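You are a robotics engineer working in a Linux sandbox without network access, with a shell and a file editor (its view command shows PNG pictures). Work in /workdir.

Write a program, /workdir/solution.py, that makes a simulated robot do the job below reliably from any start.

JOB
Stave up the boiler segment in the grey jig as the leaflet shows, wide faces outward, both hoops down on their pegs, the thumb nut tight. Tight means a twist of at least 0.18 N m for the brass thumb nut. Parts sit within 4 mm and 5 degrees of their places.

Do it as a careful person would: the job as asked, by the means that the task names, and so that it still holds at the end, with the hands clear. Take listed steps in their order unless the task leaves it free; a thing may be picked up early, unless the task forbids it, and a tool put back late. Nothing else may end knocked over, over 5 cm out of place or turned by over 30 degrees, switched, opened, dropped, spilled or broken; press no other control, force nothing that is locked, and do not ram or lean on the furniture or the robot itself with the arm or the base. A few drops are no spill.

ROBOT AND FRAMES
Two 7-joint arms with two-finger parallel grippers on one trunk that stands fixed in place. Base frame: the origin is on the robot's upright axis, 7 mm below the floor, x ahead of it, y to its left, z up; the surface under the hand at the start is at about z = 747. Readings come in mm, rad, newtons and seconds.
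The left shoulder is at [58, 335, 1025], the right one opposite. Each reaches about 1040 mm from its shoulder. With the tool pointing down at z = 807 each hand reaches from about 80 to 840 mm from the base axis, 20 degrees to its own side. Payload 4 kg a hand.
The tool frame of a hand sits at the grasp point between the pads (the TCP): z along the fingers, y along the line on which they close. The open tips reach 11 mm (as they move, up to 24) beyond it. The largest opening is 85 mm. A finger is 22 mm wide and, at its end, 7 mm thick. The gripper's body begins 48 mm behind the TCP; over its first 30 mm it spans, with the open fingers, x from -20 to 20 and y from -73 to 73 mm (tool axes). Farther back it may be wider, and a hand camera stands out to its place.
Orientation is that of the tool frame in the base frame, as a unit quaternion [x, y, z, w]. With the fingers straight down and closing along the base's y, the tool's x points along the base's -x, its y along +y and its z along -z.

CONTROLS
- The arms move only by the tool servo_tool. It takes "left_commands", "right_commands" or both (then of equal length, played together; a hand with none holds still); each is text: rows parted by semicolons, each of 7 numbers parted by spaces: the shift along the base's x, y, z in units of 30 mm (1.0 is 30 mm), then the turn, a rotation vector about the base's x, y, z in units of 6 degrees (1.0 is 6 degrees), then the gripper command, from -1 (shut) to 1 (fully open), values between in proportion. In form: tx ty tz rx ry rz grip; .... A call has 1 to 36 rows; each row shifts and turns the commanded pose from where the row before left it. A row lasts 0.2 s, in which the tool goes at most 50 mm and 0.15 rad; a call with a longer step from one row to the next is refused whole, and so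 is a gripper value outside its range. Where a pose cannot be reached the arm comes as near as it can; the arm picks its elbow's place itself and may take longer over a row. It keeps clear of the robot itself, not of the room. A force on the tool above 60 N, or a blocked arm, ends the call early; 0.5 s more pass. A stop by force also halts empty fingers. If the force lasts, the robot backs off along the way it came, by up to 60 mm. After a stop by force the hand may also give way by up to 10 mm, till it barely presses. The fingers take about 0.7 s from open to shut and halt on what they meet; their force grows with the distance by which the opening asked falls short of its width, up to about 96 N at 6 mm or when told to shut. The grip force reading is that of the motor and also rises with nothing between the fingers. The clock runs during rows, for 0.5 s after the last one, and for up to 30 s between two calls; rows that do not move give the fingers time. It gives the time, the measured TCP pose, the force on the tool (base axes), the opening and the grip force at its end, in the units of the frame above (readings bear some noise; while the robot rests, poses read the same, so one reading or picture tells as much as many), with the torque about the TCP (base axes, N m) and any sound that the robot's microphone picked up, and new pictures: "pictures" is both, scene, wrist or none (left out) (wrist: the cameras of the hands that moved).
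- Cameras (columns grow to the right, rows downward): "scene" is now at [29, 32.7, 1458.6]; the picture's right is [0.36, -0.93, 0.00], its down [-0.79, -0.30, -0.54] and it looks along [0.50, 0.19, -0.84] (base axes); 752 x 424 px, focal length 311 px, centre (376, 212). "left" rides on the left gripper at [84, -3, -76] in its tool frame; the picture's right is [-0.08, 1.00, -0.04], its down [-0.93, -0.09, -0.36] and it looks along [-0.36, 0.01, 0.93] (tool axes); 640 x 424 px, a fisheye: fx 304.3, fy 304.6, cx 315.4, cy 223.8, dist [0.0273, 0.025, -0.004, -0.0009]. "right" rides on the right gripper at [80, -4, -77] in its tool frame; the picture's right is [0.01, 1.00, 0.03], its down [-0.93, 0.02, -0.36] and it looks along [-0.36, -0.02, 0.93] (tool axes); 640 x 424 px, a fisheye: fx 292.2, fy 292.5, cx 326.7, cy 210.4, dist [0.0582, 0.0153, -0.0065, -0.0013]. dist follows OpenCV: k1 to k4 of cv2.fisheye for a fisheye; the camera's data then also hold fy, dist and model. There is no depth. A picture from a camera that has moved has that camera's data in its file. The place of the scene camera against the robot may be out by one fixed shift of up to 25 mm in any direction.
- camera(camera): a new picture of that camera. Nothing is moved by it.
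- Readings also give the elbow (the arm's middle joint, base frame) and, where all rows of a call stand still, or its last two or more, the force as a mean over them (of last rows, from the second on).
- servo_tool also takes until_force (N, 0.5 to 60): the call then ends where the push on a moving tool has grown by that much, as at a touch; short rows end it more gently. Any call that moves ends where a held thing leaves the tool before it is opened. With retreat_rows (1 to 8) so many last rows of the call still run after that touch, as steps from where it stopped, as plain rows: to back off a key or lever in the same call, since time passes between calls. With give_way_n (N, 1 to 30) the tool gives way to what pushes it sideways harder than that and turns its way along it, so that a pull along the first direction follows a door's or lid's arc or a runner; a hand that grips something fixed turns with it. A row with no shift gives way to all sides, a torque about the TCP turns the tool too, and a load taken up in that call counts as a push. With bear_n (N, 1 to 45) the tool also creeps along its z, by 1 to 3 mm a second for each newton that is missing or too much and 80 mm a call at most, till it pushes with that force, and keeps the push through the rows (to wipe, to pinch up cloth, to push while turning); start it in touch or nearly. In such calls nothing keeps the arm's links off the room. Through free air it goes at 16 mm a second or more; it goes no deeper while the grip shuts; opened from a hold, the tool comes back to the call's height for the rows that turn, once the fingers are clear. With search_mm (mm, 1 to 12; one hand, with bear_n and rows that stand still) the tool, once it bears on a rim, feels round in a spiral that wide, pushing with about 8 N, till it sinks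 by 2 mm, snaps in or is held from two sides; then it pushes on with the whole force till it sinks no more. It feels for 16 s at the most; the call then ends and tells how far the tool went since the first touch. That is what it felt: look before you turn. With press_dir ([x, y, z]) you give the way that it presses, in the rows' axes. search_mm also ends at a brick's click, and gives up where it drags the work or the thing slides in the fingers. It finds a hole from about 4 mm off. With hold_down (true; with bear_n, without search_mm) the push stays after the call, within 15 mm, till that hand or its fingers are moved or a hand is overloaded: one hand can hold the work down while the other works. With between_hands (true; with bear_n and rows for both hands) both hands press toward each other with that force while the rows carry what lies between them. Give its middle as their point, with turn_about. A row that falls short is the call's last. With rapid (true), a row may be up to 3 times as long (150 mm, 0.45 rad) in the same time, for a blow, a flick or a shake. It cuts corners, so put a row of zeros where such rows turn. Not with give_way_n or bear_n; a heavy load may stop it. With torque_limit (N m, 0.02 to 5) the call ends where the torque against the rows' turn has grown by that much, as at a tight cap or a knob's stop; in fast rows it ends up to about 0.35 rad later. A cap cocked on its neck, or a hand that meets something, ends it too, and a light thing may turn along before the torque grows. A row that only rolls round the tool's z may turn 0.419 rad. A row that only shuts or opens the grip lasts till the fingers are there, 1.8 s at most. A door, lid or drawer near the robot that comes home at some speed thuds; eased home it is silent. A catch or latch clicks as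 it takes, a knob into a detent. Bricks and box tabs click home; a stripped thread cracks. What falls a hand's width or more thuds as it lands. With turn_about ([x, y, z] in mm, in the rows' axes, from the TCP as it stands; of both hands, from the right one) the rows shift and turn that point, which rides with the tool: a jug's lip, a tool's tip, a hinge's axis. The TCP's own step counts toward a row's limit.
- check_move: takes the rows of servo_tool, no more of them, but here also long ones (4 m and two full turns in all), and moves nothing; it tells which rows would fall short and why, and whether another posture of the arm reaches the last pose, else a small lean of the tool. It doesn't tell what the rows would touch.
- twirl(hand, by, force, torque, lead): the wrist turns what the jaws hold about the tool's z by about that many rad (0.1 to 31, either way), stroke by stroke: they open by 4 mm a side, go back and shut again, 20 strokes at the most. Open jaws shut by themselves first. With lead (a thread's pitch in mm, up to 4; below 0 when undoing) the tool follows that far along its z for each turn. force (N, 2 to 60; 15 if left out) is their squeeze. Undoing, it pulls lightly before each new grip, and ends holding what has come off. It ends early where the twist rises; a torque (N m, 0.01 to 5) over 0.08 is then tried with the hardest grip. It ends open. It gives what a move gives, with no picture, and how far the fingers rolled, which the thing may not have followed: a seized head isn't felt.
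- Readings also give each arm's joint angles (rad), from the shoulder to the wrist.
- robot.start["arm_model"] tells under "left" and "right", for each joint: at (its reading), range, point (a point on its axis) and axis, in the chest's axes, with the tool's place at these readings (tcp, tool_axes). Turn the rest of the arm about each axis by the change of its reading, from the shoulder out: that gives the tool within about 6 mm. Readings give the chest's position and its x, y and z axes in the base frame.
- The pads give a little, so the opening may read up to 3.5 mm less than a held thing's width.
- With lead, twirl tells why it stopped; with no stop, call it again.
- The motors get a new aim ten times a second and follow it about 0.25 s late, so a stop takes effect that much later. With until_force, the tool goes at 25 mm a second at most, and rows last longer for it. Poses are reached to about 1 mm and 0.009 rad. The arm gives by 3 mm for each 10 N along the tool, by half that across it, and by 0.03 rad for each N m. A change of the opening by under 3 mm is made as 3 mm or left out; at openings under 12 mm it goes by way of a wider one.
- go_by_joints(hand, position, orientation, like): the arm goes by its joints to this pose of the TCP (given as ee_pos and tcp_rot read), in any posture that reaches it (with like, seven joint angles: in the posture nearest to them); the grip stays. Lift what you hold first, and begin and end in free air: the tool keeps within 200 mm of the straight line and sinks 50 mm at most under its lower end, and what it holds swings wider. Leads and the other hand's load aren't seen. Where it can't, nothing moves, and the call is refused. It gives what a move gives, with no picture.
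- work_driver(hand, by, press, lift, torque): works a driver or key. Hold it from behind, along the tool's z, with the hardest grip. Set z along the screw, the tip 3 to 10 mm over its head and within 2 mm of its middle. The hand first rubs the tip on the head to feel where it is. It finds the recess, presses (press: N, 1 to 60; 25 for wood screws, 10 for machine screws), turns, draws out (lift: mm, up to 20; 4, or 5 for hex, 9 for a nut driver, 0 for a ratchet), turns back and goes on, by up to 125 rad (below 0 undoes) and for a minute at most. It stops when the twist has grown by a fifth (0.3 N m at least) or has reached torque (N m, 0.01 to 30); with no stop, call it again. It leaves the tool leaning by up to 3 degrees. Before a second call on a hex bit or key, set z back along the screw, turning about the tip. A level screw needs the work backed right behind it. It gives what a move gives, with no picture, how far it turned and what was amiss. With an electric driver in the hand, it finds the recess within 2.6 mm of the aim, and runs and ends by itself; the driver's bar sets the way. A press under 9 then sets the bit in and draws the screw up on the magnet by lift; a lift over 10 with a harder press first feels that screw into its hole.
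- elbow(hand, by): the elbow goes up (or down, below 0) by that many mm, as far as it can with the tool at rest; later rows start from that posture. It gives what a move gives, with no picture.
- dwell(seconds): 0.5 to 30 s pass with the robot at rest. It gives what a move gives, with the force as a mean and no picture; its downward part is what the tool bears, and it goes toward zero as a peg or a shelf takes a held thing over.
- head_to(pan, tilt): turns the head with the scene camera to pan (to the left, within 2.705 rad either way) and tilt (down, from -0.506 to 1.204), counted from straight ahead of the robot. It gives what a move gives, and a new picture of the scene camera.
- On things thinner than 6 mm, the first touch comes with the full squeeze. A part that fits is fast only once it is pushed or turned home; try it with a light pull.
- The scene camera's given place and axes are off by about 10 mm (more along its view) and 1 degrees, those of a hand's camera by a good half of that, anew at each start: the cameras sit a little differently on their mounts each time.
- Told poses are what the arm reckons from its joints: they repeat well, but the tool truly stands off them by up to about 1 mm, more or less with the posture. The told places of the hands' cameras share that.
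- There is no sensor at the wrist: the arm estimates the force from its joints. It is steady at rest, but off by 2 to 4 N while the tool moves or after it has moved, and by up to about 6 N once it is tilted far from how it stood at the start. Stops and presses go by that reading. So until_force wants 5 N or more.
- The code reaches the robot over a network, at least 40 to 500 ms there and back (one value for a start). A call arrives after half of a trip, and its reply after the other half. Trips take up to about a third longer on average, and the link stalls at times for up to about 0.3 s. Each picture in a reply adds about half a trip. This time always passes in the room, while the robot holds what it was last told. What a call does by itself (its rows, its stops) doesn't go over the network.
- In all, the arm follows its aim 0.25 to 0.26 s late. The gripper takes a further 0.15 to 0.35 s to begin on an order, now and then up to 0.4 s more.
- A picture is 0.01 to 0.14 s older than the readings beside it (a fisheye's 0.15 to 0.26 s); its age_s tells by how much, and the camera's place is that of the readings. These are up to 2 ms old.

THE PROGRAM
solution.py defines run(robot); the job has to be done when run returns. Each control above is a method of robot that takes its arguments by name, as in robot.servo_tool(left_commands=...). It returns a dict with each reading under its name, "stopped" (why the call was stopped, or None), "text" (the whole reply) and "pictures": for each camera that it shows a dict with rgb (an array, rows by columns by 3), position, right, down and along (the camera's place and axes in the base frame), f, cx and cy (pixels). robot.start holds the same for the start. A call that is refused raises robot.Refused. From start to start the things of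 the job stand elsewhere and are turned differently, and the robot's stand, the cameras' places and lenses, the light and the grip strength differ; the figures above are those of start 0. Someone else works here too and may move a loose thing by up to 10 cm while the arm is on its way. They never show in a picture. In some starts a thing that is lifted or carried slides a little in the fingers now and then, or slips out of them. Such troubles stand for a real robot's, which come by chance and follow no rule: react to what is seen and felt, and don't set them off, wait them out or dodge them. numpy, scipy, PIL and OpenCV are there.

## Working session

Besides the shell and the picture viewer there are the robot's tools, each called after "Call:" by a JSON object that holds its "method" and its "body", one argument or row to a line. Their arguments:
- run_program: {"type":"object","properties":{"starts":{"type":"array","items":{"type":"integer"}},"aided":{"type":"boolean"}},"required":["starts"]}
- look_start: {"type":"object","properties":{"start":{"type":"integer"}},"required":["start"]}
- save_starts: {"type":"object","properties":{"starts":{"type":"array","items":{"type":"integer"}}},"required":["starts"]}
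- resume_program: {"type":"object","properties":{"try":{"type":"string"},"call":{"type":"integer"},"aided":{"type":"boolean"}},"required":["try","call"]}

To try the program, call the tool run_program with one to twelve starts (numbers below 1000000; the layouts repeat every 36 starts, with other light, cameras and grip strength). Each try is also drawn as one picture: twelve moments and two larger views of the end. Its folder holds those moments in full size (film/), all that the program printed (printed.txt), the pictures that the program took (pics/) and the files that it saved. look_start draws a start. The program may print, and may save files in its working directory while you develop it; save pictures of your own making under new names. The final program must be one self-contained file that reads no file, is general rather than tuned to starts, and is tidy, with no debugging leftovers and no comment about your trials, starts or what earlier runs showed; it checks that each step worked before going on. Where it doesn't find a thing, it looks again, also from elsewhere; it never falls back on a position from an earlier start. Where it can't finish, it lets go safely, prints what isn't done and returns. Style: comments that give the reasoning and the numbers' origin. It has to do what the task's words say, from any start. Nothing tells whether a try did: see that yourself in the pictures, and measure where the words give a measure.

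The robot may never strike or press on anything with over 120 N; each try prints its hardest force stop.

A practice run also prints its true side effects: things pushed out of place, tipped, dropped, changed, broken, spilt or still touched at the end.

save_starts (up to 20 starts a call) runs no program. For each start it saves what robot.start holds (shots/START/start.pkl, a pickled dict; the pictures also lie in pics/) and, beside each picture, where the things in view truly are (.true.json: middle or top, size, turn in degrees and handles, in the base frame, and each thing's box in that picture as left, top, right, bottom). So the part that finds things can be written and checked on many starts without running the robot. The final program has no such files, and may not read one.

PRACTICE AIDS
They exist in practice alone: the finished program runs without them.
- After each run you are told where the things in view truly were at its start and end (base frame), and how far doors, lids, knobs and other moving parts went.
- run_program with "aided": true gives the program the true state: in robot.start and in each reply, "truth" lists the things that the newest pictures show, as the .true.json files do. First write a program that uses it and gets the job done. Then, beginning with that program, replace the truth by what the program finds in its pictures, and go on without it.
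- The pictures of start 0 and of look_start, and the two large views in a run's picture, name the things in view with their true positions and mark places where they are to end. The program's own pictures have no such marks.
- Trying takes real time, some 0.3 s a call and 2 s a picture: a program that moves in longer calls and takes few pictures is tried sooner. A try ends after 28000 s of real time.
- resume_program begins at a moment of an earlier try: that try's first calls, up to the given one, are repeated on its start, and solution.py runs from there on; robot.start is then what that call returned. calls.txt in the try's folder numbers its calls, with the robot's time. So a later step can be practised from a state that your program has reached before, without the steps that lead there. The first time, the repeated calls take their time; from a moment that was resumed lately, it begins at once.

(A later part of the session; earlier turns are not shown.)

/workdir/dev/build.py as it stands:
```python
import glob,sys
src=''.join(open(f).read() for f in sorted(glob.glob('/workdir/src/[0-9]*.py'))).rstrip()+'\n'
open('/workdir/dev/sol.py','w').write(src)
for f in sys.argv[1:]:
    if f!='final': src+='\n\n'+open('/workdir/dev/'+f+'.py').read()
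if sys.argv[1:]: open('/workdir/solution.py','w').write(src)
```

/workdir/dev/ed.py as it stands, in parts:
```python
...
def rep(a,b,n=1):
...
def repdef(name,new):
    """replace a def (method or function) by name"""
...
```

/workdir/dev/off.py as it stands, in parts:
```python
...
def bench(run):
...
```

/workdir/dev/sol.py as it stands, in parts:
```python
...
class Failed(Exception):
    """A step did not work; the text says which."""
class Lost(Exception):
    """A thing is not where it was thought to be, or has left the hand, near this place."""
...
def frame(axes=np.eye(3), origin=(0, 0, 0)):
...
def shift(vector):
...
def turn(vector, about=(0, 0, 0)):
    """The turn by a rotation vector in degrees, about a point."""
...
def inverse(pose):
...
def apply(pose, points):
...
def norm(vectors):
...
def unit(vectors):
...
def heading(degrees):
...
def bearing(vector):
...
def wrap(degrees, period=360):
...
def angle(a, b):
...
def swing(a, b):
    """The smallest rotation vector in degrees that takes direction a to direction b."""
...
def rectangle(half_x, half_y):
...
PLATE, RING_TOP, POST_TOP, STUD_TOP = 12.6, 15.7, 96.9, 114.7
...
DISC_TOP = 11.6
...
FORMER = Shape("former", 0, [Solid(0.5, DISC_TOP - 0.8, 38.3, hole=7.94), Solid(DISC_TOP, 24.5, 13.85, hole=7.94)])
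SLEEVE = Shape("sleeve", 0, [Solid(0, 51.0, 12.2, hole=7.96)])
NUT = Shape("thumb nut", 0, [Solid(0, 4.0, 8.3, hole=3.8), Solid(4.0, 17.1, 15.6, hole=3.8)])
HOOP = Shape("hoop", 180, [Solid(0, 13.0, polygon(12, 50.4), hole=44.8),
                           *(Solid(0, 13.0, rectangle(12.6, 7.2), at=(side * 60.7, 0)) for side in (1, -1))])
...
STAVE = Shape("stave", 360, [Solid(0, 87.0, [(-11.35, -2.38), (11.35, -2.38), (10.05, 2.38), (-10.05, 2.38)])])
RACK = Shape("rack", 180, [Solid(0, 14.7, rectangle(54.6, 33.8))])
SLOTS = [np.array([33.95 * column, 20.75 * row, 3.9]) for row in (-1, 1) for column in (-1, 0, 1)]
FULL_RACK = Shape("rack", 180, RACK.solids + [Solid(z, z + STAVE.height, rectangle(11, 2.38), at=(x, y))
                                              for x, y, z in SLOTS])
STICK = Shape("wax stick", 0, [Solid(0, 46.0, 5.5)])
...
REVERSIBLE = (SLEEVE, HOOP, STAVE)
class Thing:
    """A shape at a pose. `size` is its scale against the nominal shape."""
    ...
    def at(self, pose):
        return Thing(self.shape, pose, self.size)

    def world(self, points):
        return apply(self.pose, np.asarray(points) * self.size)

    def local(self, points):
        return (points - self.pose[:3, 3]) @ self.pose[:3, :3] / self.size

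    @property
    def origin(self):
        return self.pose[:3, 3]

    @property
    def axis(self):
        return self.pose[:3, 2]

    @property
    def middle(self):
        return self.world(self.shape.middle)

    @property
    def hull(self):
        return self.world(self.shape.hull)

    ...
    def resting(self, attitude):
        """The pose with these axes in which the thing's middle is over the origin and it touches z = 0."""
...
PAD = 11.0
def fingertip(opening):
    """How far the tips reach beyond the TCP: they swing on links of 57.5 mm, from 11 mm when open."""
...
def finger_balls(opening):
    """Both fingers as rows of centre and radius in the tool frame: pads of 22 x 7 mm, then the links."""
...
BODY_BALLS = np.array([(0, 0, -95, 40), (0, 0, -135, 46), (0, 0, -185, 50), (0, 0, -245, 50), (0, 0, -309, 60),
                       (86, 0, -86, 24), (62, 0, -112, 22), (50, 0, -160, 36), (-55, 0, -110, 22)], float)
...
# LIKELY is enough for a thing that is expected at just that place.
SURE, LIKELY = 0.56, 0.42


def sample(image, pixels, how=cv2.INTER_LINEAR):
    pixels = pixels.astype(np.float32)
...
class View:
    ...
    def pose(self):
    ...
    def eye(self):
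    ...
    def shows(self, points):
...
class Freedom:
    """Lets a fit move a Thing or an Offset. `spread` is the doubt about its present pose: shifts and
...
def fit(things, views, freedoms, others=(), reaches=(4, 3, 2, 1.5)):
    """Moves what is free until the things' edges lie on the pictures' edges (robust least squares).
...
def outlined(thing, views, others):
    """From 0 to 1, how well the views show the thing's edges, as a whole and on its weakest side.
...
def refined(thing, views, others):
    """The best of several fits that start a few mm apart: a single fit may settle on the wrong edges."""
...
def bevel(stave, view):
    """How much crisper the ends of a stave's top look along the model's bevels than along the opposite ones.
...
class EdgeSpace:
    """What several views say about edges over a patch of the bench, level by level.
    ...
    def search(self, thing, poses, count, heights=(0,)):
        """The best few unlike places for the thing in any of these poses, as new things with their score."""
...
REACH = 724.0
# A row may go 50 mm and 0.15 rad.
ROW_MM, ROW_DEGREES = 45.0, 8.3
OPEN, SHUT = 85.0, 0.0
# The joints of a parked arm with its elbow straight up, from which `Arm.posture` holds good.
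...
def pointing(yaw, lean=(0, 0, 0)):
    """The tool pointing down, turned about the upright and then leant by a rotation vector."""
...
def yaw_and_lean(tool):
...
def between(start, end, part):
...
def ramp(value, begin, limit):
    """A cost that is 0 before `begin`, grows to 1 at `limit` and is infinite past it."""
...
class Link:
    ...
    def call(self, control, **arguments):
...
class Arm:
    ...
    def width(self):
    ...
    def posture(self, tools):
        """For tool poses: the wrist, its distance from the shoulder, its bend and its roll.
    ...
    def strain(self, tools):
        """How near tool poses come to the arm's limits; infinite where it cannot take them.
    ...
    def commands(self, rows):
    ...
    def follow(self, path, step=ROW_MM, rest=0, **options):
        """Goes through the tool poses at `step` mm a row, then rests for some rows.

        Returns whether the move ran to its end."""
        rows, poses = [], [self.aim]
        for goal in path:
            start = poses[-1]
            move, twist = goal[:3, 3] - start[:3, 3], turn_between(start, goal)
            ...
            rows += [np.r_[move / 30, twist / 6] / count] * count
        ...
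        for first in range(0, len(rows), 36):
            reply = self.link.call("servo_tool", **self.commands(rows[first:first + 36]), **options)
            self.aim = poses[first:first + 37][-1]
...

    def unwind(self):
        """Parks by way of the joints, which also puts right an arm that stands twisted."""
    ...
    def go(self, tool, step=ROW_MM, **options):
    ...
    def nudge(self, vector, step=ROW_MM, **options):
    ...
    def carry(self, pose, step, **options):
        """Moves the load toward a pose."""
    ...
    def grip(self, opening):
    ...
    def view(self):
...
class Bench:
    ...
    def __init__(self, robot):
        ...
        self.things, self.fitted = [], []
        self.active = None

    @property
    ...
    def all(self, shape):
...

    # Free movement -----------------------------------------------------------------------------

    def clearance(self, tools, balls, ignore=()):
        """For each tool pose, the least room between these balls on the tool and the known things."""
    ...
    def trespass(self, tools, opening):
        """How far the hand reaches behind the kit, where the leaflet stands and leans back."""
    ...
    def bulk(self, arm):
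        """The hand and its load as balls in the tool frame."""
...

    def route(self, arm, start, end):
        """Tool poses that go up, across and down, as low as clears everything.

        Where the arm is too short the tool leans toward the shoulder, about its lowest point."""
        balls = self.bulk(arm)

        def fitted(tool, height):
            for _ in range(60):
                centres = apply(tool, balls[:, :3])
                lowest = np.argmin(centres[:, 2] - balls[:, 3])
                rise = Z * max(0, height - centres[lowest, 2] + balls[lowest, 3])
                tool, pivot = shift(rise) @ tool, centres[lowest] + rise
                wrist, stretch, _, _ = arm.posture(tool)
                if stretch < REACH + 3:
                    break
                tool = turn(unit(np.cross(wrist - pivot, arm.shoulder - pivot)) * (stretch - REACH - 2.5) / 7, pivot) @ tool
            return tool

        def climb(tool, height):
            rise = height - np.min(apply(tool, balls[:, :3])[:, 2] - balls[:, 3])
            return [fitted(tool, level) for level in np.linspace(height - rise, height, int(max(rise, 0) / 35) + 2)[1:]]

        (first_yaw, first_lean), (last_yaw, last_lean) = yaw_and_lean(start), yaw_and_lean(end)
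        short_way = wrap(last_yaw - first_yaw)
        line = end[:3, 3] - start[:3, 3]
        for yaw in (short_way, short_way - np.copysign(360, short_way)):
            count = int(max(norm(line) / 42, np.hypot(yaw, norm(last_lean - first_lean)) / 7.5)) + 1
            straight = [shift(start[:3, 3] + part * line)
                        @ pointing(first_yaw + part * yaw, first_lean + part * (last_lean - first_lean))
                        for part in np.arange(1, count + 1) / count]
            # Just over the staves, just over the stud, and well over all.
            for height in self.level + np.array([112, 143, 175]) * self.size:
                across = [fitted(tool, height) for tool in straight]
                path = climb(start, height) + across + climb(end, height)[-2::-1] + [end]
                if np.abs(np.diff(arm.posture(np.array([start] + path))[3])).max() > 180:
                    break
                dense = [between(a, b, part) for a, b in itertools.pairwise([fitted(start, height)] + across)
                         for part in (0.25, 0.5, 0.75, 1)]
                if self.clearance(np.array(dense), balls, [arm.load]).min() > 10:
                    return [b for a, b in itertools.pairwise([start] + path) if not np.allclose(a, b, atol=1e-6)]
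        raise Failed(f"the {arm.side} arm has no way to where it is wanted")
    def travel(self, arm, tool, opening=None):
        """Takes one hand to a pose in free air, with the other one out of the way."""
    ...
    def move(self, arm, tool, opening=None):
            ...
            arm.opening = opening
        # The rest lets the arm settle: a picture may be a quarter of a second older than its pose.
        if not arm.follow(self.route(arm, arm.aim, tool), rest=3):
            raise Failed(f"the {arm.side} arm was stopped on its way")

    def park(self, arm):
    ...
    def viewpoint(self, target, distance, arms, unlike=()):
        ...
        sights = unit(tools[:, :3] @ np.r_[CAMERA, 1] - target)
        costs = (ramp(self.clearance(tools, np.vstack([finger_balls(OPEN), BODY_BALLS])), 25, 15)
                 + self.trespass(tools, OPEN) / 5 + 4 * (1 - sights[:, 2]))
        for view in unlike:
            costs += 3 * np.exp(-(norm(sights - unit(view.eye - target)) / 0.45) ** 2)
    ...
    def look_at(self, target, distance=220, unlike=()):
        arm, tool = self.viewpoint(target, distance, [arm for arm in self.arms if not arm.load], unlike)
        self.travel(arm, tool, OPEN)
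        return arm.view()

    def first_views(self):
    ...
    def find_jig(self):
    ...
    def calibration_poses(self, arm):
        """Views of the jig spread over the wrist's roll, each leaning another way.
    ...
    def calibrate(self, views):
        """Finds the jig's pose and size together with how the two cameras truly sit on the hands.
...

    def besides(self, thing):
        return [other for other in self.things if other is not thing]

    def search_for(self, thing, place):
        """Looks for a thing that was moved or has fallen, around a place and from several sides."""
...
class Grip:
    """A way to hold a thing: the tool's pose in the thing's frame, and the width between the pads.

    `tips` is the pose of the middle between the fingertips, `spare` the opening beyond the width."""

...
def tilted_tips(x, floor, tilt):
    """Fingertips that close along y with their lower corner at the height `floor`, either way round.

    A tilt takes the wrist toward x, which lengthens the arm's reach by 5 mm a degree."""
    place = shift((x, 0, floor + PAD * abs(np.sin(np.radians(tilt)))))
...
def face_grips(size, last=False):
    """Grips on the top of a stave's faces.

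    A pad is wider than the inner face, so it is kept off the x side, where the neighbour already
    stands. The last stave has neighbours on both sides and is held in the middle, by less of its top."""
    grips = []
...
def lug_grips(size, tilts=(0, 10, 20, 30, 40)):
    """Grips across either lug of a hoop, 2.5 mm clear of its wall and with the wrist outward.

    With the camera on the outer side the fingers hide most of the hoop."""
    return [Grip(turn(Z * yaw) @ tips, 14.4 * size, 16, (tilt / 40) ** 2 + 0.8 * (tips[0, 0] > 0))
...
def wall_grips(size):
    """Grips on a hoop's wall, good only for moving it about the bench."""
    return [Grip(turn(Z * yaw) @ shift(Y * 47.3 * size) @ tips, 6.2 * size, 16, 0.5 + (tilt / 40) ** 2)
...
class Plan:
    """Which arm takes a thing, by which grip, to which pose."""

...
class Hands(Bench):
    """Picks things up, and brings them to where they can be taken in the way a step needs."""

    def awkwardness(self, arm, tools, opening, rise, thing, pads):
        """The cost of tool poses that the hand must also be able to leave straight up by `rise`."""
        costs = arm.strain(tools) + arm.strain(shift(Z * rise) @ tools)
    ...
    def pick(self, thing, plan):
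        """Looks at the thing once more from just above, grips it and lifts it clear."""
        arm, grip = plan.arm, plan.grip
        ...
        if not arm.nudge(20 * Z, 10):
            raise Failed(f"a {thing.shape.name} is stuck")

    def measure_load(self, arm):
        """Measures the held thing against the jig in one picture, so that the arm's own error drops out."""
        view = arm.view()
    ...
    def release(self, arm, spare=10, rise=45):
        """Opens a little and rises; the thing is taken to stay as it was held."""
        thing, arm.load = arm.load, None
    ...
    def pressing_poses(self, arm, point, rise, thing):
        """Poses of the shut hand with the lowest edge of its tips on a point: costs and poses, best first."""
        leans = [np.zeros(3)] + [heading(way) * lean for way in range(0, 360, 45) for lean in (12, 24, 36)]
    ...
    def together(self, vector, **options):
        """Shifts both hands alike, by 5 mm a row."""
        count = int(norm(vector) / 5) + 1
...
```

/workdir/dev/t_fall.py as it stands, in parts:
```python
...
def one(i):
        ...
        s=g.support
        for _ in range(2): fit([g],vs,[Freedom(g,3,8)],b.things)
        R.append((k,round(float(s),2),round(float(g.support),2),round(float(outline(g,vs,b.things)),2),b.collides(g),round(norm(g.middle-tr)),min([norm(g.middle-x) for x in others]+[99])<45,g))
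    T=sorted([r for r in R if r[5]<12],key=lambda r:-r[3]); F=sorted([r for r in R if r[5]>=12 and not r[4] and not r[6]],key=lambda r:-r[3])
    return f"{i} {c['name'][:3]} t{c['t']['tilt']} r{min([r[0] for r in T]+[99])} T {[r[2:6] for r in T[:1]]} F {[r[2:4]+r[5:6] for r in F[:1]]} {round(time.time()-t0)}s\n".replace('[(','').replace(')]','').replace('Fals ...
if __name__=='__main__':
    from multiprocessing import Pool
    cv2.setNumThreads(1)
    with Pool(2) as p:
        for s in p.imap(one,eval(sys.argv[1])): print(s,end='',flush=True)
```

```bash
cd /workdir/dev; cat > ../src/5_find.py <<'E'


# ----------------------------------------------------------------------------------------------
# Finding the parts
# ----------------------------------------------------------------------------------------------

def tumbled(thing):
    """The poses in which a fallen thing may stand, those in which it may lean, and those in which it may lie.

    They are about 6 mm apart at its rim. A hoop is too thin to stay on edge."""
    shape = thing.shape
    step = {STAVE: 7.5, NUT: 15}.get(shape, 10)
    spins = {STAVE: range(0, 180, 45), HOOP: range(0, 180, 10)}.get(shape, [0])
    limits = [0, 35] if shape is HOOP else [0, 35, 72, 91] + [181] * (shape not in REVERSIBLE)
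    for low, high in itertools.pairwise(limits):
        poses = []
        for tilt in np.arange(np.ceil(low / step) * step, high, step):
            count = max(11 if shape is STAVE else 1, round(360 / step * np.sin(np.radians(tilt))))
            poses += [thing.resting(turn(Z * way) @ turn(Y * tilt) @ turn(Z * spin))
                      for way in np.arange(count) * 360 / count for spin in spins]
        yield poses


def nearest(views, thing, count):
    """The closest views that show a thing."""
    return sorted(views, key=lambda view: norm(view.eye - thing.middle) - 1e3 * view.shows(thing.hull).mean())[:count]


class Eyes(Bench):
    """Finds the parts at the start, and again when one was moved or has fallen."""

    def collides(self, thing, depth=3):
        """Whether a guessed thing would reach into the bench or a known thing. The racks' model has no slots."""
        hull, slotted = thing.hull, thing.shape is STAVE and abs(thing.axis[2]) > 0.96
        return hull[:, 2].min() < self.level - depth or any(
            min(other.distance(hull).min(), thing.distance(other.hull).min()) < -depth
            or np.mean(other.distance(hull) < 0.5) > 0.5 and other.distance(thing.middle[None])[0] < 0
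            or other.shape is thing.shape and norm(other.middle - thing.middle) < 4
            for other in self.besides(thing) if not (slotted and other.shape is RACK))

    def standing(self, shape, space, count):
        """Up to so many new things of a shape that stand upright on the bench, the surest first."""
        yaws = range(0, shape.period, 12) if shape is HOOP else [0]
        guesses = space.search(Thing(shape, np.eye(4), self.size), [turn(Z * yaw) for yaw in yaws], count + 3)
        for guess in guesses:
            # The wax sticks are no part of the kit and have a size of their own.
            freedom = Freedom(guess, (3, 3, 0.2), (0, 0, 6 * bool(shape.period)), size=0.1 * (shape is STICK))
            fit([guess], nearest(space.views, guess, 4), [freedom], self.things)
        found = []
        for guess in sorted(guesses, key=lambda guess: -guess.support):
            if (guess.support > SURE and not self.collides(guess)
                    and all(norm(guess.origin - other.origin) > shape.extent for other in found)):
                found.append(guess)
        return found[:count]

    def survey(self):
        """Finds the jig, calibrates the cameras on it, and then finds the rest of the kit around it."""
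        self.find_jig()
        views = [arm.first_view for arm in self.arms]
        for arm in self.arms:
            arm.unwind()
        for arm in self.arms:
            for tool in self.calibration_poses(arm):
                self.travel(arm, tool, OPEN)
                views.append(arm.view())
        self.calibrate(views)
        wide_views = [views[2], views[-2]]
        wanted = {FULL_RACK: 2, FORMER: 2, HOOP: 2, SLEEVE: 1, NUT: 1}
        quarters = [(190, 110), (190, -110), (-220, -110), (-170, 110)]
        rim = [(-330, -120), (0, -150), (0, 170), (290, 0), (-180, 0), (180, 0)]
        for places, distance in ((quarters, 290), (rim + quarters, 230)):
            wide_views += [self.look_at(apply(self.top, (x, y, 0)), distance) for x, y in places]
            space = EdgeSpace(wide_views, self.top, (440, 310), 2.5)
            for shape, count in (*wanted.items(), (STICK, 3)):
                self.things += self.standing(shape, space, count - len(self.all(shape)))
            missing = [shape.name for shape, count in wanted.items() if len(self.all(shape)) < count]
            if not missing:
                break
        else:
            raise Failed("not found: " + ", ".join(missing))
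        for rack in self.all(FULL_RACK):
            rack.shape = RACK
        staves = [Thing(STAVE, slot, self.size) for slot in self.slots()]
        self.things += staves
        bevels = [self.review(stave, views + wide_views[2:]) for stave in staves]
        for stave, evidence in zip(staves, bevels):
            # A stave that shows its bevels only faintly is taken to face like the rest.
            if evidence + np.mean(bevels) / 3 < 0:
                stave.pose = stave.pose @ turn(Z * 180)

    def slots(self):
        return [rack.pose @ shift(slot * self.size) for rack in self.all(RACK) for slot in SLOTS]

    def review(self, stave, views):
        """Corrects a standing stave's lean, and returns the evidence that its wide face is where it is thought."""
        views = nearest(views, stave, 5)
        fit([stave], views, [Freedom(stave, (0.8, 0.5, 0.3), (2, 0.3, 1), stave.pose)], self.things)
        return sum(bevel(stave, view) for view in views)

    def confirm(self, thing, view):
        """Corrects a resting thing's pose from one close view; False if it is not about there."""
        if thing.shape is STAVE and thing.stands:
            guesses = [thing.at(thing.pose @ turn(X * lean)) for lean in (0, -2, 2)]
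            freedoms = [Freedom(guess, (0.8, 0.8, 0.3), (2, 0.2, 1.5), guess.pose) for guess in guesses]
        else:
            space = EdgeSpace([view], shift(thing.middle), thing.shape.extent * self.size + 8, 1)
            guesses = [thing.at(thing.pose), *space.search(thing, [shift(-thing.middle) @ thing.pose], 1)]
            yaw = 3 if thing.shape.period or not thing.stands else 0
            freedoms = [Freedom(guess, (2, 2, 0.3), (0, 0, yaw)) for guess in guesses]
        for guess, freedom in zip(guesses, freedoms):
            fit([guess], [view], [freedom], self.besides(thing))
        best = max(guesses, key=lambda guess: guess.support)
        thing.support = best.support
        if best.support > LIKELY:
            thing.pose = best.pose
        return best.support > LIKELY

    def look_around(self, target, distance, count):
        views = []
        for _ in range(count):
            views.append(self.look_at(target, distance, views))
        return views

    def inspect(self, guess):
        """The guess as four close views show it; its support tells how well they outline it."""
        views = self.look_around(guess.middle, 180, 4)
        guess = refined(guess, views, self.things)
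        if guess.shape in REVERSIBLE and guess.axis[2] < 0:
            guess.pose = guess.pose @ guess.end_for_end
        if guess.shape is STAVE and guess.axis[2] > 0.8 and sum(bevel(guess, view) for view in views) < 0:
            guess.pose = guess.pose @ turn(Z * 180)
        if not guess.shape.period:
            # A round thing's y is made level, so that some of its grips close level.
            guess.pose = guess.pose @ turn(Z * bearing(guess.pose[2, :3]))
        return guess

    def guesses_near(self, thing, place, heights, expected):
        """Poses of a lost thing near a place that are worth a closer look, the likeliest first."""
        place = np.r_[place[:2], self.level]
        views = self.look_around(place, 270, 3)
        views += [self.look_at(place + 90 * heading(way), 270) for way in (0, 120, 240)]
        for stave in self.all(STAVE):
            if stave.stands and norm(stave.origin - place) < 150:
                self.review(stave, views)
        space = EdgeSpace(views, shift(place), 130 + thing.shape.extent, 3, self.things)
        guesses = [thing.at(pose) for pose in expected if norm(pose[:2, 3] - place[:2]) < 130]
        for poses in tumbled(thing):
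            guesses += [guess for guess in space.search(thing, poses, 40, heights) if not self.collides(guess, 5)][:12]
        for guess in guesses:
            fit([guess], views, [Freedom(guess, 3, 8)], self.things, (5, 4, 3, 2, 1.5))
            guess.support += outlined(guess, views, self.things)
        for guess in sorted(guesses, key=lambda guess: -guess.support)[:20]:
            guess = refined(guess, views, self.things)
            if guess.support > FAINT and not self.collides(guess):
                yield guess

    def search_for(self, thing, place, goals):
        """Finds a thing that was moved or has fallen: near the place, else anywhere on the bench or the jig."""
        self.things = self.besides(thing)
        expected = [pose for pose in (thing.pose, goals[0], *self.slots() * (thing.shape is STAVE))
                    if not self.collides(thing.at(pose), 5)]
        # It may rest on the bench, on a stave, on a hoop, rack or the plate, or on a boss or the ring.
        low = (0, 6, 14, 25)
        tiles = apply(self.top, [(x, y, 0) for x in (-390, -190, 10, 210) for y in (-110, 110)])
        patches = [(tile, low) for tile in sorted([place, *tiles], key=lambda tile: norm(tile - place))]
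        seen = []
        for guess in (guess for patch in (*patches, (self.jig.origin, range(30, 125, 7)))
                      for guess in self.guesses_near(thing, *patch, expected)):
            if all(norm(guess.middle - other.middle) > 6 for other in seen):
                seen.append(self.inspect(guess))
                if seen[-1].support > PLAIN:
                    break
        best = max(seen, key=lambda guess: guess.support, default=None)
        if not best or best.support < FAINT:
            raise Failed(f"a {thing.shape.name} is nowhere to be seen on the bench")
        thing.pose, thing.support, self.just_found = best.pose, best.support, thing
        self.things.append(thing)


E
cat > /tmp/e.py <<'E'
from ed import *
rep('''SURE, LIKELY = 0.56, 0.42
''','''SURE, LIKELY = 0.56, 0.42
# The same for `outlined`: a chance fit stays under PLAIN, a true one in dim light is still over FAINT.
PLAIN, FAINT = 0.45, 0.36
''')
rep('''    @property
    def middle(self):
        return self.world(self.shape.middle)
''','''    @property
    def stands(self):
        return angle(self.axis, Z) < 7

    @property
    def middle(self):
        return self.world(self.shape.middle)
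''')
rep('''        self.active = None
''','''        # The arm that moved last, the thing that was just searched for, and tool poses that did not work.
        self.active, self.just_found, self.shunned = None, None, []
''')
rep('''    # Free movement ---''','''    def besides(self, thing):
        return [other for other in self.things if other is not thing]

    # Free movement ---''')
repdef('route','''
    def route(self, arm, start, end):
        """Tool poses that go up, across and down, as low as clears everything.

        Things that can roll stay just over the bench as long as they can, so as not to fall far if they
        slip. Where the arm is too short the tool leans toward the shoulder, about its lowest point."""
        balls = self.bulk(arm)
        # Just over the bench, the racks, the staves and the stud, and well over all.
        levels = self.level + self.size * np.array([30, 65, 112, 143, 175])[0 if arm.load and not arm.load.shape.period else 2:]

        def bottom(tool):
            return np.min(apply(tool, balls[:, :3])[:, 2] - balls[:, 3])

        def raised(tool, height):
            for _ in range(60):
                tool = shift(Z * max(0, height - bottom(tool))) @ tool
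                centres = apply(tool, balls[:, :3])
                pivot = centres[np.argmin(centres[:, 2] - balls[:, 3])]
                wrist, stretch, _, _ = arm.posture(tool)
                if stretch < REACH + 3:
                    break
                hinge = unit(np.cross(wrist - pivot, arm.shoulder - pivot))
                tool = turn(hinge * (stretch - REACH - 2.5) / 7, pivot) @ tool
            return tool

        def climb(tool, first, last):
            return [raised(tool, level) for level in np.linspace(first, last, int(abs(last - first) / 35) + 2)[1:]]

        def lowest_level(first, last):
            for level in levels:
                ends = raised(first, level), raised(last, level)
                if self.clearance(np.array([between(*ends, part) for part in np.linspace(0, 1, 5)]), balls).min() > 10:
                    return level
            return np.inf

        (first_yaw, first_lean), (last_yaw, last_lean) = yaw_and_lean(start), yaw_and_lean(end)
        short_way = wrap(last_yaw - first_yaw)
        line = end[:3, 3] - start[:3, 3]
        for yaw in (short_way, short_way - np.copysign(360, short_way)):
            count = int(max(norm(line) / 42, np.hypot(yaw, norm(last_lean - first_lean)) / 7.5)) + 1
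            stations = [shift(start[:3, 3] + part * line)
                        @ pointing(first_yaw + part * yaw, first_lean + part * (last_lean - first_lean))
                        for part in np.linspace(0, 1, count + 1)]
            if arm.load:
                stations = [shift(Z * min(0, bottom(start) - bottom(tool))) @ tool for tool in stations]
            heights = [lowest_level(*ends) for ends in itertools.pairwise(stations)]
            if np.isfinite(heights).all():
                heights = [bottom(start), *np.minimum(np.maximum.accumulate(heights),
                                                      np.maximum.accumulate(heights[::-1])[::-1]), bottom(end)]
                path = [start]
                for tool, (before, after) in zip(stations, itertools.pairwise(heights)):
                    path += [raised(tool, before), *climb(tool, before, after)]
                path.append(end)
                # The wrist cannot roll through its stop.
                if np.abs(np.diff(arm.posture(np.array(path))[3])).max() < 180:
                    return [b for a, b in itertools.pairwise(path) if not np.allclose(a, b, atol=1e-6)]
        raise Failed(f"the {arm.side} arm has no way to where it is wanted")
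''')
rep('''        # The rest lets the arm settle: a picture may be a quarter of a second older than its pose.
        if not arm.follow(self.route(arm, arm.aim, tool), rest=3):
            raise Failed(f"the {arm.side} arm was stopped on its way")
''','''        for _ in range(2):
            # The rest lets the arm settle: a picture may be a quarter of a second older than its pose.
            if arm.follow(self.route(arm, arm.aim, tool), CARRY_MM if arm.load else ROW_MM, rest=3):
                return
            self.rise_clear(arm)
            arm.unwind()
        self.shunned.append(tool)
        raise Failed(f"the {arm.side} arm was stopped on its way")

    def rise_clear(self, arm):
        """Goes straight up until the hand and its load are over the stud."""
        balls = self.bulk(arm)
        short = self.jig.world(Z * STUD_TOP)[2] + 5 - np.min(apply(arm.aim, balls[:, :3])[:, 2] - balls[:, 3])
        if short > 0:
            arm.nudge(short * Z, 15)
''')
rep('''ROW_MM, ROW_DEGREES = 45.0, 8.3
''','''ROW_MM, CARRY_MM, ROW_DEGREES = 45.0, 22.0, 8.3
''')
rep('# A row may go 50 mm and 0.15 rad.','# A row may go 50 mm and 0.15 rad. Loads are carried at half that speed.')
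rep('''        self.travel(arm, tool, OPEN)
        return arm.view()
''','''        # The fingers open only once they are up, where they cannot sweep anything over.
        self.travel(arm, tool)
        if arm.opening < OPEN:
            arm.grip(OPEN)
        return arm.view()
''')
rep('''        costs = (ramp(self.clearance(tools, np.vstack([finger_balls(OPEN), BODY_BALLS])), 25, 15)
                 + self.trespass(tools, OPEN) / 5 + 4 * (1 - sights[:, 2]))
''','''        room = self.clearance(tools, np.vstack([finger_balls(OPEN), finger_balls(20), BODY_BALLS]))
        costs = ramp(room, 25, 15) + self.trespass(tools, OPEN) / 5 + 4 * (1 - sights[:, 2])
''')
E
python3 - < /tmp/e.py; python3 build.py; sed -n '/def viewpoint/,/def first_views/p' sol.py
```

```text
    def viewpoint(self, target, distance, arms, unlike=()):
        """The arm and tool pose that best show a point, from another side than the views in `unlike`."""
        leans = [np.zeros(3)] + [heading(way) * lean for way in range(0, 360, 45) for lean in (15, 30)]
        stand_off = shift(-CAMERA - distance * FREE_SIGHT)
        tools = np.array([shift(target) @ pointing(yaw, lean) @ stand_off for yaw in range(0, 360, 30) for lean in leans])
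        tools[:, 2, 3] = np.maximum(tools[:, 2, 3], self.level + 135 * self.size)
        sights = unit(tools[:, :3] @ np.r_[CAMERA, 1] - target)
        room = self.clearance(tools, np.vstack([finger_balls(OPEN), finger_balls(20), BODY_BALLS]))
        costs = ramp(room, 25, 15) + self.trespass(tools, OPEN) / 5 + 4 * (1 - sights[:, 2])
        for view in unlike:
            costs += 3 * np.exp(-(norm(sights - unit(view.eye - target)) / 0.45) ** 2)
        options = []
        for arm in arms:
            effort = np.abs(arm.posture(tools)[3] - arm.posture(arm.aim)[3]) / 200
            total = costs + arm.strain(tools) + effort + norm(tools[:, :3, 3] - arm.aim[:3, 3]) / 600
            options.append((total.min(), arm, tools[total.argmin()]))
        cost, arm, tool = min(options, key=lambda option: option[0])
        if not np.isfinite(cost):
            raise Failed("no hand can look at a place on the bench")
        return arm, tool

    def look_at(self, target, distance=220, unlike=()):
        arm, tool = self.viewpoint(target, distance, [arm for arm in self.arms if not arm.load], unlike)
        # The fingers open only once they are up, where they cannot sweep anything over.
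        self.travel(arm, tool)
        if arm.opening < OPEN:
            arm.grip(OPEN)
        return arm.view()

    def first_views(self):
```

```bash
cd /workdir/dev; cat > ../src/6_hand.py <<'E'
# ----------------------------------------------------------------------------------------------
# Handling
# ----------------------------------------------------------------------------------------------

class Grip:
    """A way to hold a thing: the tool's pose in the thing's frame, and the width between the pads.

    `tips` is the pose of the middle between the fingertips, `spare` the opening beyond the width."""

    def __init__(self, tips, width, cost, spare=16):
        self.tips, self.width, self.cost, self.spare = tips, width, cost, spare
        self.pose, self.opening = tips @ shift(-Z * fingertip(width)), min(width + spare, OPEN)

    def moved(self, pose):
        return Grip(pose @ self.tips, self.width, self.cost, self.spare)


def tilted_tips(x, floor, tilt):
    """Fingertips that close along y with their lower corner at the height `floor`, either way round.

    A tilt takes the wrist toward x, which lengthens the arm's reach by 5 mm a degree."""
    place = shift((x, 0, floor + PAD * abs(np.sin(np.radians(tilt)))))
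    return [place @ pointing(yaw, Y * tilt) for yaw in (0, 180)]


def round_grips(radius, floor, tilts):
    """Grips across a cylinder. When tilted, the pads' low corner is kept near the line of contact,
    and their other corner within the cylinder's side, on which it may lie."""
    return [Grip(turn(Z * yaw) @ tips, 2 * radius, (tilt / 40) ** 2) for yaw in range(0, 360, 30) for tilt in tilts
            for tips in tilted_tips(-min(6, tilt / 5, radius - 9), floor, tilt)[:1 + (tilt != 0)]]


def face_grips(size, last=False):
    """Grips on the top of a stave's faces.

    A pad is wider than the inner face, so it is kept off the x side, where the neighbour already
    stands. The last stave has neighbours on both sides and is held in the middle, by less of its top."""
    grips = []
    for tilt in (0, -6, 6, -12, 12) if last else range(-40, 41, 8):
        cosine, sine = np.cos(np.radians(tilt)), np.sin(np.radians(tilt))
        depth = 10 if last else 16
        sides = -depth * sine + np.array([-PAD, PAD]) * cosine
        low, high = min(sides[0], -PAD / cosine), max(sides[1], PAD / cosine)
        aside = -(low + high) / 2 if last else 8.5 * size - high
        floor = STAVE.height * size - depth * cosine - PAD * abs(sine)
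        grips += [Grip(tips, 4.76 * size, (tilt / 25) ** 2) for tips in tilted_tips(aside - depth * sine, floor, tilt)]
    return grips


def edge_grips(size):
    """Grips on a fallen stave's edges, with the pads reaching just as far as the face on which it lies.

    With the camera on the side of the held end, it looks along the stave and sees best how it leans."""
    return [Grip(turn(Z * yaw) @ tips, 21.5 * size, ((floor - 45) / 25) ** 2 + 0.5 * (tips[0, 0] > 0), 11)
            for yaw in (90, -90) for floor in (25, 45, 60) for tilt in (20, 32, 45, 58, 70)
            for tips in tilted_tips(PAD * np.cos(np.radians(tilt)) - 2.5 * size, floor * size, tilt)]


def lug_grips(size, tilts=(0, 10, 20, 30, 40)):
    """Grips across either lug of a hoop, 2.5 mm clear of its wall and with the wrist outward.

    With the camera on the outer side the fingers hide most of the hoop."""
    return [Grip(turn(Z * yaw) @ tips, 14.4 * size, (tilt / 40) ** 2 + 0.8 * (tips[0, 0] > 0))
            for yaw in (0, 180) for tilt in tilts
            for tips in tilted_tips(50.4 * size + PAD + 2.5 - tilt / (15 if tilt > 0 else 4), 1.5, tilt)]


def wall_grips(size):
    """Grips on a hoop's wall, good only for moving it about the bench."""
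    return [Grip(turn(Z * yaw) @ shift(Y * 47.3 * size) @ tips, 6.2 * size, 0.5 + (tilt / 40) ** 2)
            for yaw in (-30, 0, 30, 150, 180, 210) for tilt in (-45, -30, 0, 30, 45)
            for tips in tilted_tips(-tilt / 6, 1.5, tilt)]


def moving_grips(thing):
    """Every grip that will do for moving a thing about the bench or for turning it over."""
    size, shape = thing.size, thing.shape
    tilts = (0, 15, 30, 45, 60)
    if shape is STAVE:
        grips = face_grips(size) + edge_grips(size) * (not thing.stands)
    elif shape is HOOP:
        grips = lug_grips(size, range(-30, 51, 10)) + wall_grips(size)
    else:
        floor = {FORMER: DISC_TOP * size + 1.7, SLEEVE: SLEEVE.height * size - 22, NUT: 2}[shape]
        grips = round_grips(shape.solids[-1].radius * size, floor, tilts)
    # A former that lies on its boss can be taken only by its disc.
    underside = round_grips(FORMER.solids[0].radius * size, 8, tilts) if shape is FORMER else grips
    return grips + [grip.moved(thing.end_for_end) for grip in underside]


def upright(pose):
    return frame((turn(swing(pose[:3, 2], Z)) @ pose)[:3, :3], pose[:3, 3])


class Errand:
    """Where a thing is wanted: held by one of the grips, `rise` over one of the goals.

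    `tolls` are the goals' own costs."""

    def __init__(self, grips, goals, rise, tolls=0):
        self.grips, self.goals, self.rise = grips, np.reshape(goals, (-1, 4, 4)), rise
        self.tolls = np.broadcast_to(tolls, len(goals))


class Plan:
    """Which arm takes a thing, by which grip, to which pose."""

    def __init__(self, cost=np.inf, arm=None, grip=None, goal=None):
        self.cost, self.arm, self.grip, self.goal = cost, arm, grip, goal


class Hands(Eyes):
    """Picks things up, and brings them to where they can be taken in the way a step needs."""

    # Planning ----------------------------------------------------------------------------------

    def awkwardness(self, arm, tools, opening, rise, thing, pads):
        """The cost of tool poses that the hand must also be able to leave straight up by `rise`."""
        fingers = finger_balls(opening)
        links = np.vstack([fingers[fingers[:, 3] > 5], BODY_BALLS])

        def over_bench(balls):
            return (tools[:, 2, :3] @ balls[:, :3].T - balls[:, 3]).min(1) + tools[:, 2, 3] - self.level

        costs = (arm.strain(tools) + arm.strain(shift(Z * rise) @ tools) + ramp(-tools[:, 2, 2], 0.75, 0.3)
                 + ramp(np.abs(tools[:, 2, 1]), 0, 0.6) + ramp(over_bench(links), 12, 4) + ramp(over_bench(fingers), 0, -2.5))
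        for tool in self.shunned:
            aside = norm((tools - tool)[:, :2, 3]) / 15 + norm((tools - tool)[:, :3, :3]).sum(1) / 0.6
            costs += 8 * np.exp(-aside ** 2)
        possible = np.isfinite(costs)
        tools = tools[possible]
        # The pads may come right down on what the thing lies on.
        room = (self.clearance(shift(3 * Z) @ tools, np.vstack([fingers, BODY_BALLS]), [thing]) if pads
                else self.clearance(tools, links, [thing]))
        costs[possible] += 2 * ramp(room, 10, 0.5) + self.trespass(tools, opening) / 8
        return costs

    def plan(self, thing, errand, pose=None):
        """The easiest way to do the errand from the thing's pose or another one; its cost may be infinite."""
        best = Plan()
        for arm, opening in itertools.product(self.arms, sorted({grip.opening for grip in errand.grips})):
            grips = [grip for grip in errand.grips if grip.opening == opening]
            holds = np.array([grip.pose for grip in grips])
            picks = (thing.pose if pose is None else pose) @ holds
            first = self.awkwardness(arm, picks, opening, 40, thing, True) + [grip.cost for grip in grips]
            usable = np.flatnonzero(np.isfinite(first))
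            places = errand.goals[:, None] @ holds[usable]
            if places.size:
                second = self.awkwardness(arm, places.reshape(-1, 4, 4), opening - 6, errand.rise, thing, False)
                rolling = np.abs(arm.posture(places)[3] - arm.posture(picks[usable])[3]) / 400
                costs = (first[usable] + second.reshape(rolling.shape) + rolling + errand.tolls[:, None]
                         + 0.4 * (arm is not self.active))
                goal, grip = np.unravel_index(costs.argmin(), costs.shape)
                if costs.min() < best.cost:
                    best = Plan(costs.min(), arm, grips[usable[grip]], errand.goals[goal])
        return best

    def stops(self, thing, attitude):
        """Poses for a thing in this attitude on free parts of the bench, in front of the kit or behind it."""
        pose = thing.resting(attitude)
        spots = apply(self.top, [(x, y, 0) for y in (-135, 125) for x in range(-200, 201, 50)])
        room = np.min([other.distance(spots + 5 * Z) for other in self.besides(thing)], axis=0)
        spots = spots[room > min(30 + 0.7 * norm(thing.at(pose).hull[:, :2]).max(), room.max() - 3)]
        yaws = range(0, 360, 30 if thing.shape.period or not thing.at(pose).stands else 360)
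        return [shift(spot) @ turn(Z * yaw) @ pose for spot in spots for yaw in yaws]

    def relay(self, thing, errand, attitude):
        """The errand of setting a thing down in this attitude where the given errand can be done from."""
        alike = [turn(Z * spin) for spin in range(0, 360, 360 if thing.shape.period else 30)]
        if thing.shape in REVERSIBLE and not thing.stands:
            alike += [pose @ thing.end_for_end for pose in alike]
        onward = [(self.plan(thing, errand, stop).cost, stop) for stop in self.stops(thing, attitude)]
        options = [(cost, stop @ pose) for cost, stop in onward if np.isfinite(cost) for pose in alike]
        return Errand(moving_grips(thing), [goal for _, goal in options], 30, [cost for cost, _ in options])

    def pressing_poses(self, arm, point, rise, thing):
        """Poses of the shut hand with the lowest edge of its tips on a point: costs and poses, best first."""
        leans = [np.zeros(3)] + [heading(way) * lean for way in range(0, 360, 45) for lean in (12, 24, 36)]
        corners = np.c_[rectangle(PAD, 7), [fingertip(SHUT)] * 4]
        tools = []
        for yaw, lean in itertools.product(range(0, 360, 30), leans):
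            tool = frame(self.top[:3, :3]) @ turn(Z * yaw) @ pointing(0, lean)
            tips = apply(tool, corners)
            tools.append(shift(point - tips[tips[:, 2] < tips[:, 2].min() + 0.1].mean(0)) @ tool)
        tools = np.array(tools)
        costs = self.awkwardness(arm, tools, SHUT, rise, thing, True) + 5 * (1 + tools[:, 2, 2])
        return [(costs[index], tools[index]) for index in np.argsort(costs)[:80] if np.isfinite(costs[index])]

    # Acting ------------------------------------------------------------------------------------

    def pick(self, thing, plan):
        """Looks at the thing once more from just above, grips it and lifts it clear."""
        arm, grip = plan.arm, plan.grip

        def grasp(above=0):
            # A stave may lean in its slot; the pads right it about its foot.
            tool = (upright(thing.pose) if angle(thing.axis, Z) < 4 else thing.pose) @ grip.pose
            return shift(above * unit(Z - tool[2, 1] * tool[:3, 1])) @ tool

        ready = grasp(40)
        self.travel(arm, ready, grip.opening)
        if not self.confirm(thing, arm.view()) and thing is not self.just_found:
            raise Lost(thing.middle)
        self.just_found = None
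        arm.go(grasp(30), 12)
        if arm.go(grasp(), 5, until_force=9) or arm.tool[2, 3] < grasp()[2, 3] + 3:
            arm.grip(SHUT)
        if abs(arm.width - grip.width) > 3 or arm.opening != SHUT:
            self.shunned.append(grasp())
            arm.grip(grip.opening)
            arm.go(ready, 20)
            raise Lost(thing.middle)
        arm.load, arm.held, arm.held_width = thing, inverse(grip.pose), arm.width
        self.things = self.besides(thing)
        if not arm.nudge(20 * Z, 10):
            raise Failed(f"a {thing.shape.name} is stuck")

    def measure_load(self, arm):
        """Measures the held thing against the jig in one picture, so that the arm's own error drops out."""
        view, load = arm.view(), arm.load
        told = view.pose
        fit([self.jig], [view], [Freedom(view.drift, 0.6, 0.06)], [*self.things, load.at(arm.carried)], (3, 2, 1.5))
        tool = view.pose @ inverse(told) @ arm.tool
        pads = tool @ shift(Z * (fingertip(arm.width) - 7))

        def fitted(slide, doubt):
            guess = load.at(pads @ slide @ inverse(pads) @ tool @ arm.held)
            turns = 0.2, 0.7 * doubt, 0.2 * bool(load.shape.period)
            fit([guess], [view], [Freedom(guess, (doubt, 0.4, doubt), turns, pads)], self.things)
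            guess.support = outlined(guess, [view], self.things)
            return guess

        # It may have slid or swung between the pads, but is believed to have only if that fits clearly better.
        steady = fitted(np.eye(4), 1)
        slid = max((fitted(shift((x, 0, z)) @ turn(Y * pitch), 3)
                    for x in (-4, 0, 4) for z in (-3, 0, 3, 6) for pitch in (-8, 0, 8)), key=lambda guess: guess.support)
        best = slid if slid.support > steady.support + 0.12 else steady
        load.pose, load.support = best.pose, best.support
        arm.held = inverse(arm.tool) @ load.pose
        self.DEBUG = steady, slid

    def release(self, arm, spare):
        """Opens a little and rises; the thing is taken to stay as it was held."""
        thing, arm.load = arm.load, None
        thing.pose = arm.carried
        self.things.append(thing)
        arm.grip(min(arm.width + spare, OPEN))
        arm.nudge(Z * max(45, thing.hull[:, 2].max() + 25 - arm.tool[2, 3]), 12, rest=1)

    def set_down(self, arm, goal):
        thing = arm.load
        self.travel(arm, shift(20 * Z) @ goal @ inverse(arm.held))
        self.measure_load(arm)
        arm.carry(shift(6 * Z) @ goal, 8)
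        if not arm.carry(shift(-5 * Z) @ goal, 1.5, until_force=6):
            # An arm that still presses would spring when the fingers open.
            arm.go(arm.tool, 2)
        self.release(arm, 14)
        thing.pose = goal @ thing.end_for_end if thing.shape in REVERSIBLE and goal[2, 2] < -0.5 else goal

    def lay_aside(self, arm):
        """Sets a load down wherever that can be done; failing that, lowers it where it is until it rests."""
        try:
            stops = np.array([stop for tilt in (0, 180) for stop in self.stops(arm.load, turn(Y * tilt))])
            costs = self.awkwardness(arm, stops @ inverse(arm.held), arm.width + 14, 30, arm.load, False)
            if np.isfinite(costs.min()):
                self.set_down(arm, stops[costs.argmin()])
        except Failed as failure:
            print(failure)
        if arm.load:
            arm.nudge(Z * (self.level - arm.tool[2, 3]), 5, until_force=6)
            self.release(arm, 14)

    def drag(self, thing):
        """Draws a thing that no grip can take to where it has more room, with the shut tips on its top."""
        def room(vector):
            hull = thing.hull + vector
            rim = hull[hull[:, 2] > thing.middle[2] - 1] + Z
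            gaps = np.min([other.distance(rim) for other in self.besides(thing)], axis=0)
            return np.minimum(gaps, 15).mean() + 3 * min(gaps.min(), 2) - abs(apply(inverse(self.top), hull)[:, 1].mean()) / 30

        way = max((heading(way) for way in range(0, 360, 15)), key=lambda way: sum(room(way * far) for far in range(5, 50, 5)))
        column = thing.middle + Z * np.arange(0, thing.shape.extent, 0.5)[:, None]
        inside = column[thing.distance(column) < 0]
        top = inside[-1] if len(inside) else max(thing.hull, key=lambda point: point[2])
        options = [(cost, arm, tool) for arm in self.arms for cost, tool in self.pressing_poses(arm, top, 30, thing)]
        if not options:
            raise Failed(f"no hand can get at a {thing.shape.name} where it lies")
        _, arm, tool = min(options, key=lambda option: option[0])
        self.travel(arm, shift(15 * Z) @ tool, SHUT)
        arm.go(shift(-5 * Z) @ tool, 2, until_force=6)
        arm.nudge(45 * way, 5, until_force=12)
        raise Lost(thing.middle + 45 * way)

    def together(self, vector, **options):
        """Shifts both hands alike, by 5 mm a row."""
        count = int(norm(vector) / 5) + 1
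        rows = [np.r_[vector / 30 / count, 0, 0, 0]] * count + [np.zeros(6)]
        left, right = self.arms
        self.link.call("servo_tool", **left.commands(rows), **right.commands(rows), **options)
        left.aim, right.aim = left.tool, right.tool

    def bring(self, things, errand):
        """Brings the first of these things that can be taken over one of the errand's goals; returns the plan.

        If no hand can do that at once, the thing is first stood elsewhere, and if that cannot be done
        either, it is first laid on its side. A hand turns a thing by a quarter turn at the most."""
        for thing in things:
            sides = [turn(X * np.copysign(90, thing.pose[2, 1]))] if thing.shape is STAVE else [turn(Y * 90)]
            errands, attitudes = [errand], [np.eye(4)] + sides * (thing.shape is not HOOP and not thing.stands)
            while not (plan := self.plan(thing, errands[-1])).arm and attitudes:
                errands.append(self.relay(thing, errands[-1], attitudes.pop(0)))
            while plan.arm:
                self.wanted = thing
                self.pick(thing, plan)
                if errands.pop() is errand:
                    self.travel(plan.arm, shift(errand.rise * Z) @ plan.goal @ plan.grip.pose)
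                    self.measure_load(plan.arm)
                    return plan
                self.set_down(plan.arm, plan.goal)
                self.look_over(thing)
                plan = self.plan(thing, errands[-1])
        self.wanted = things[0]
        return self.drag(things[0])


E
```

```text
(no output)
```

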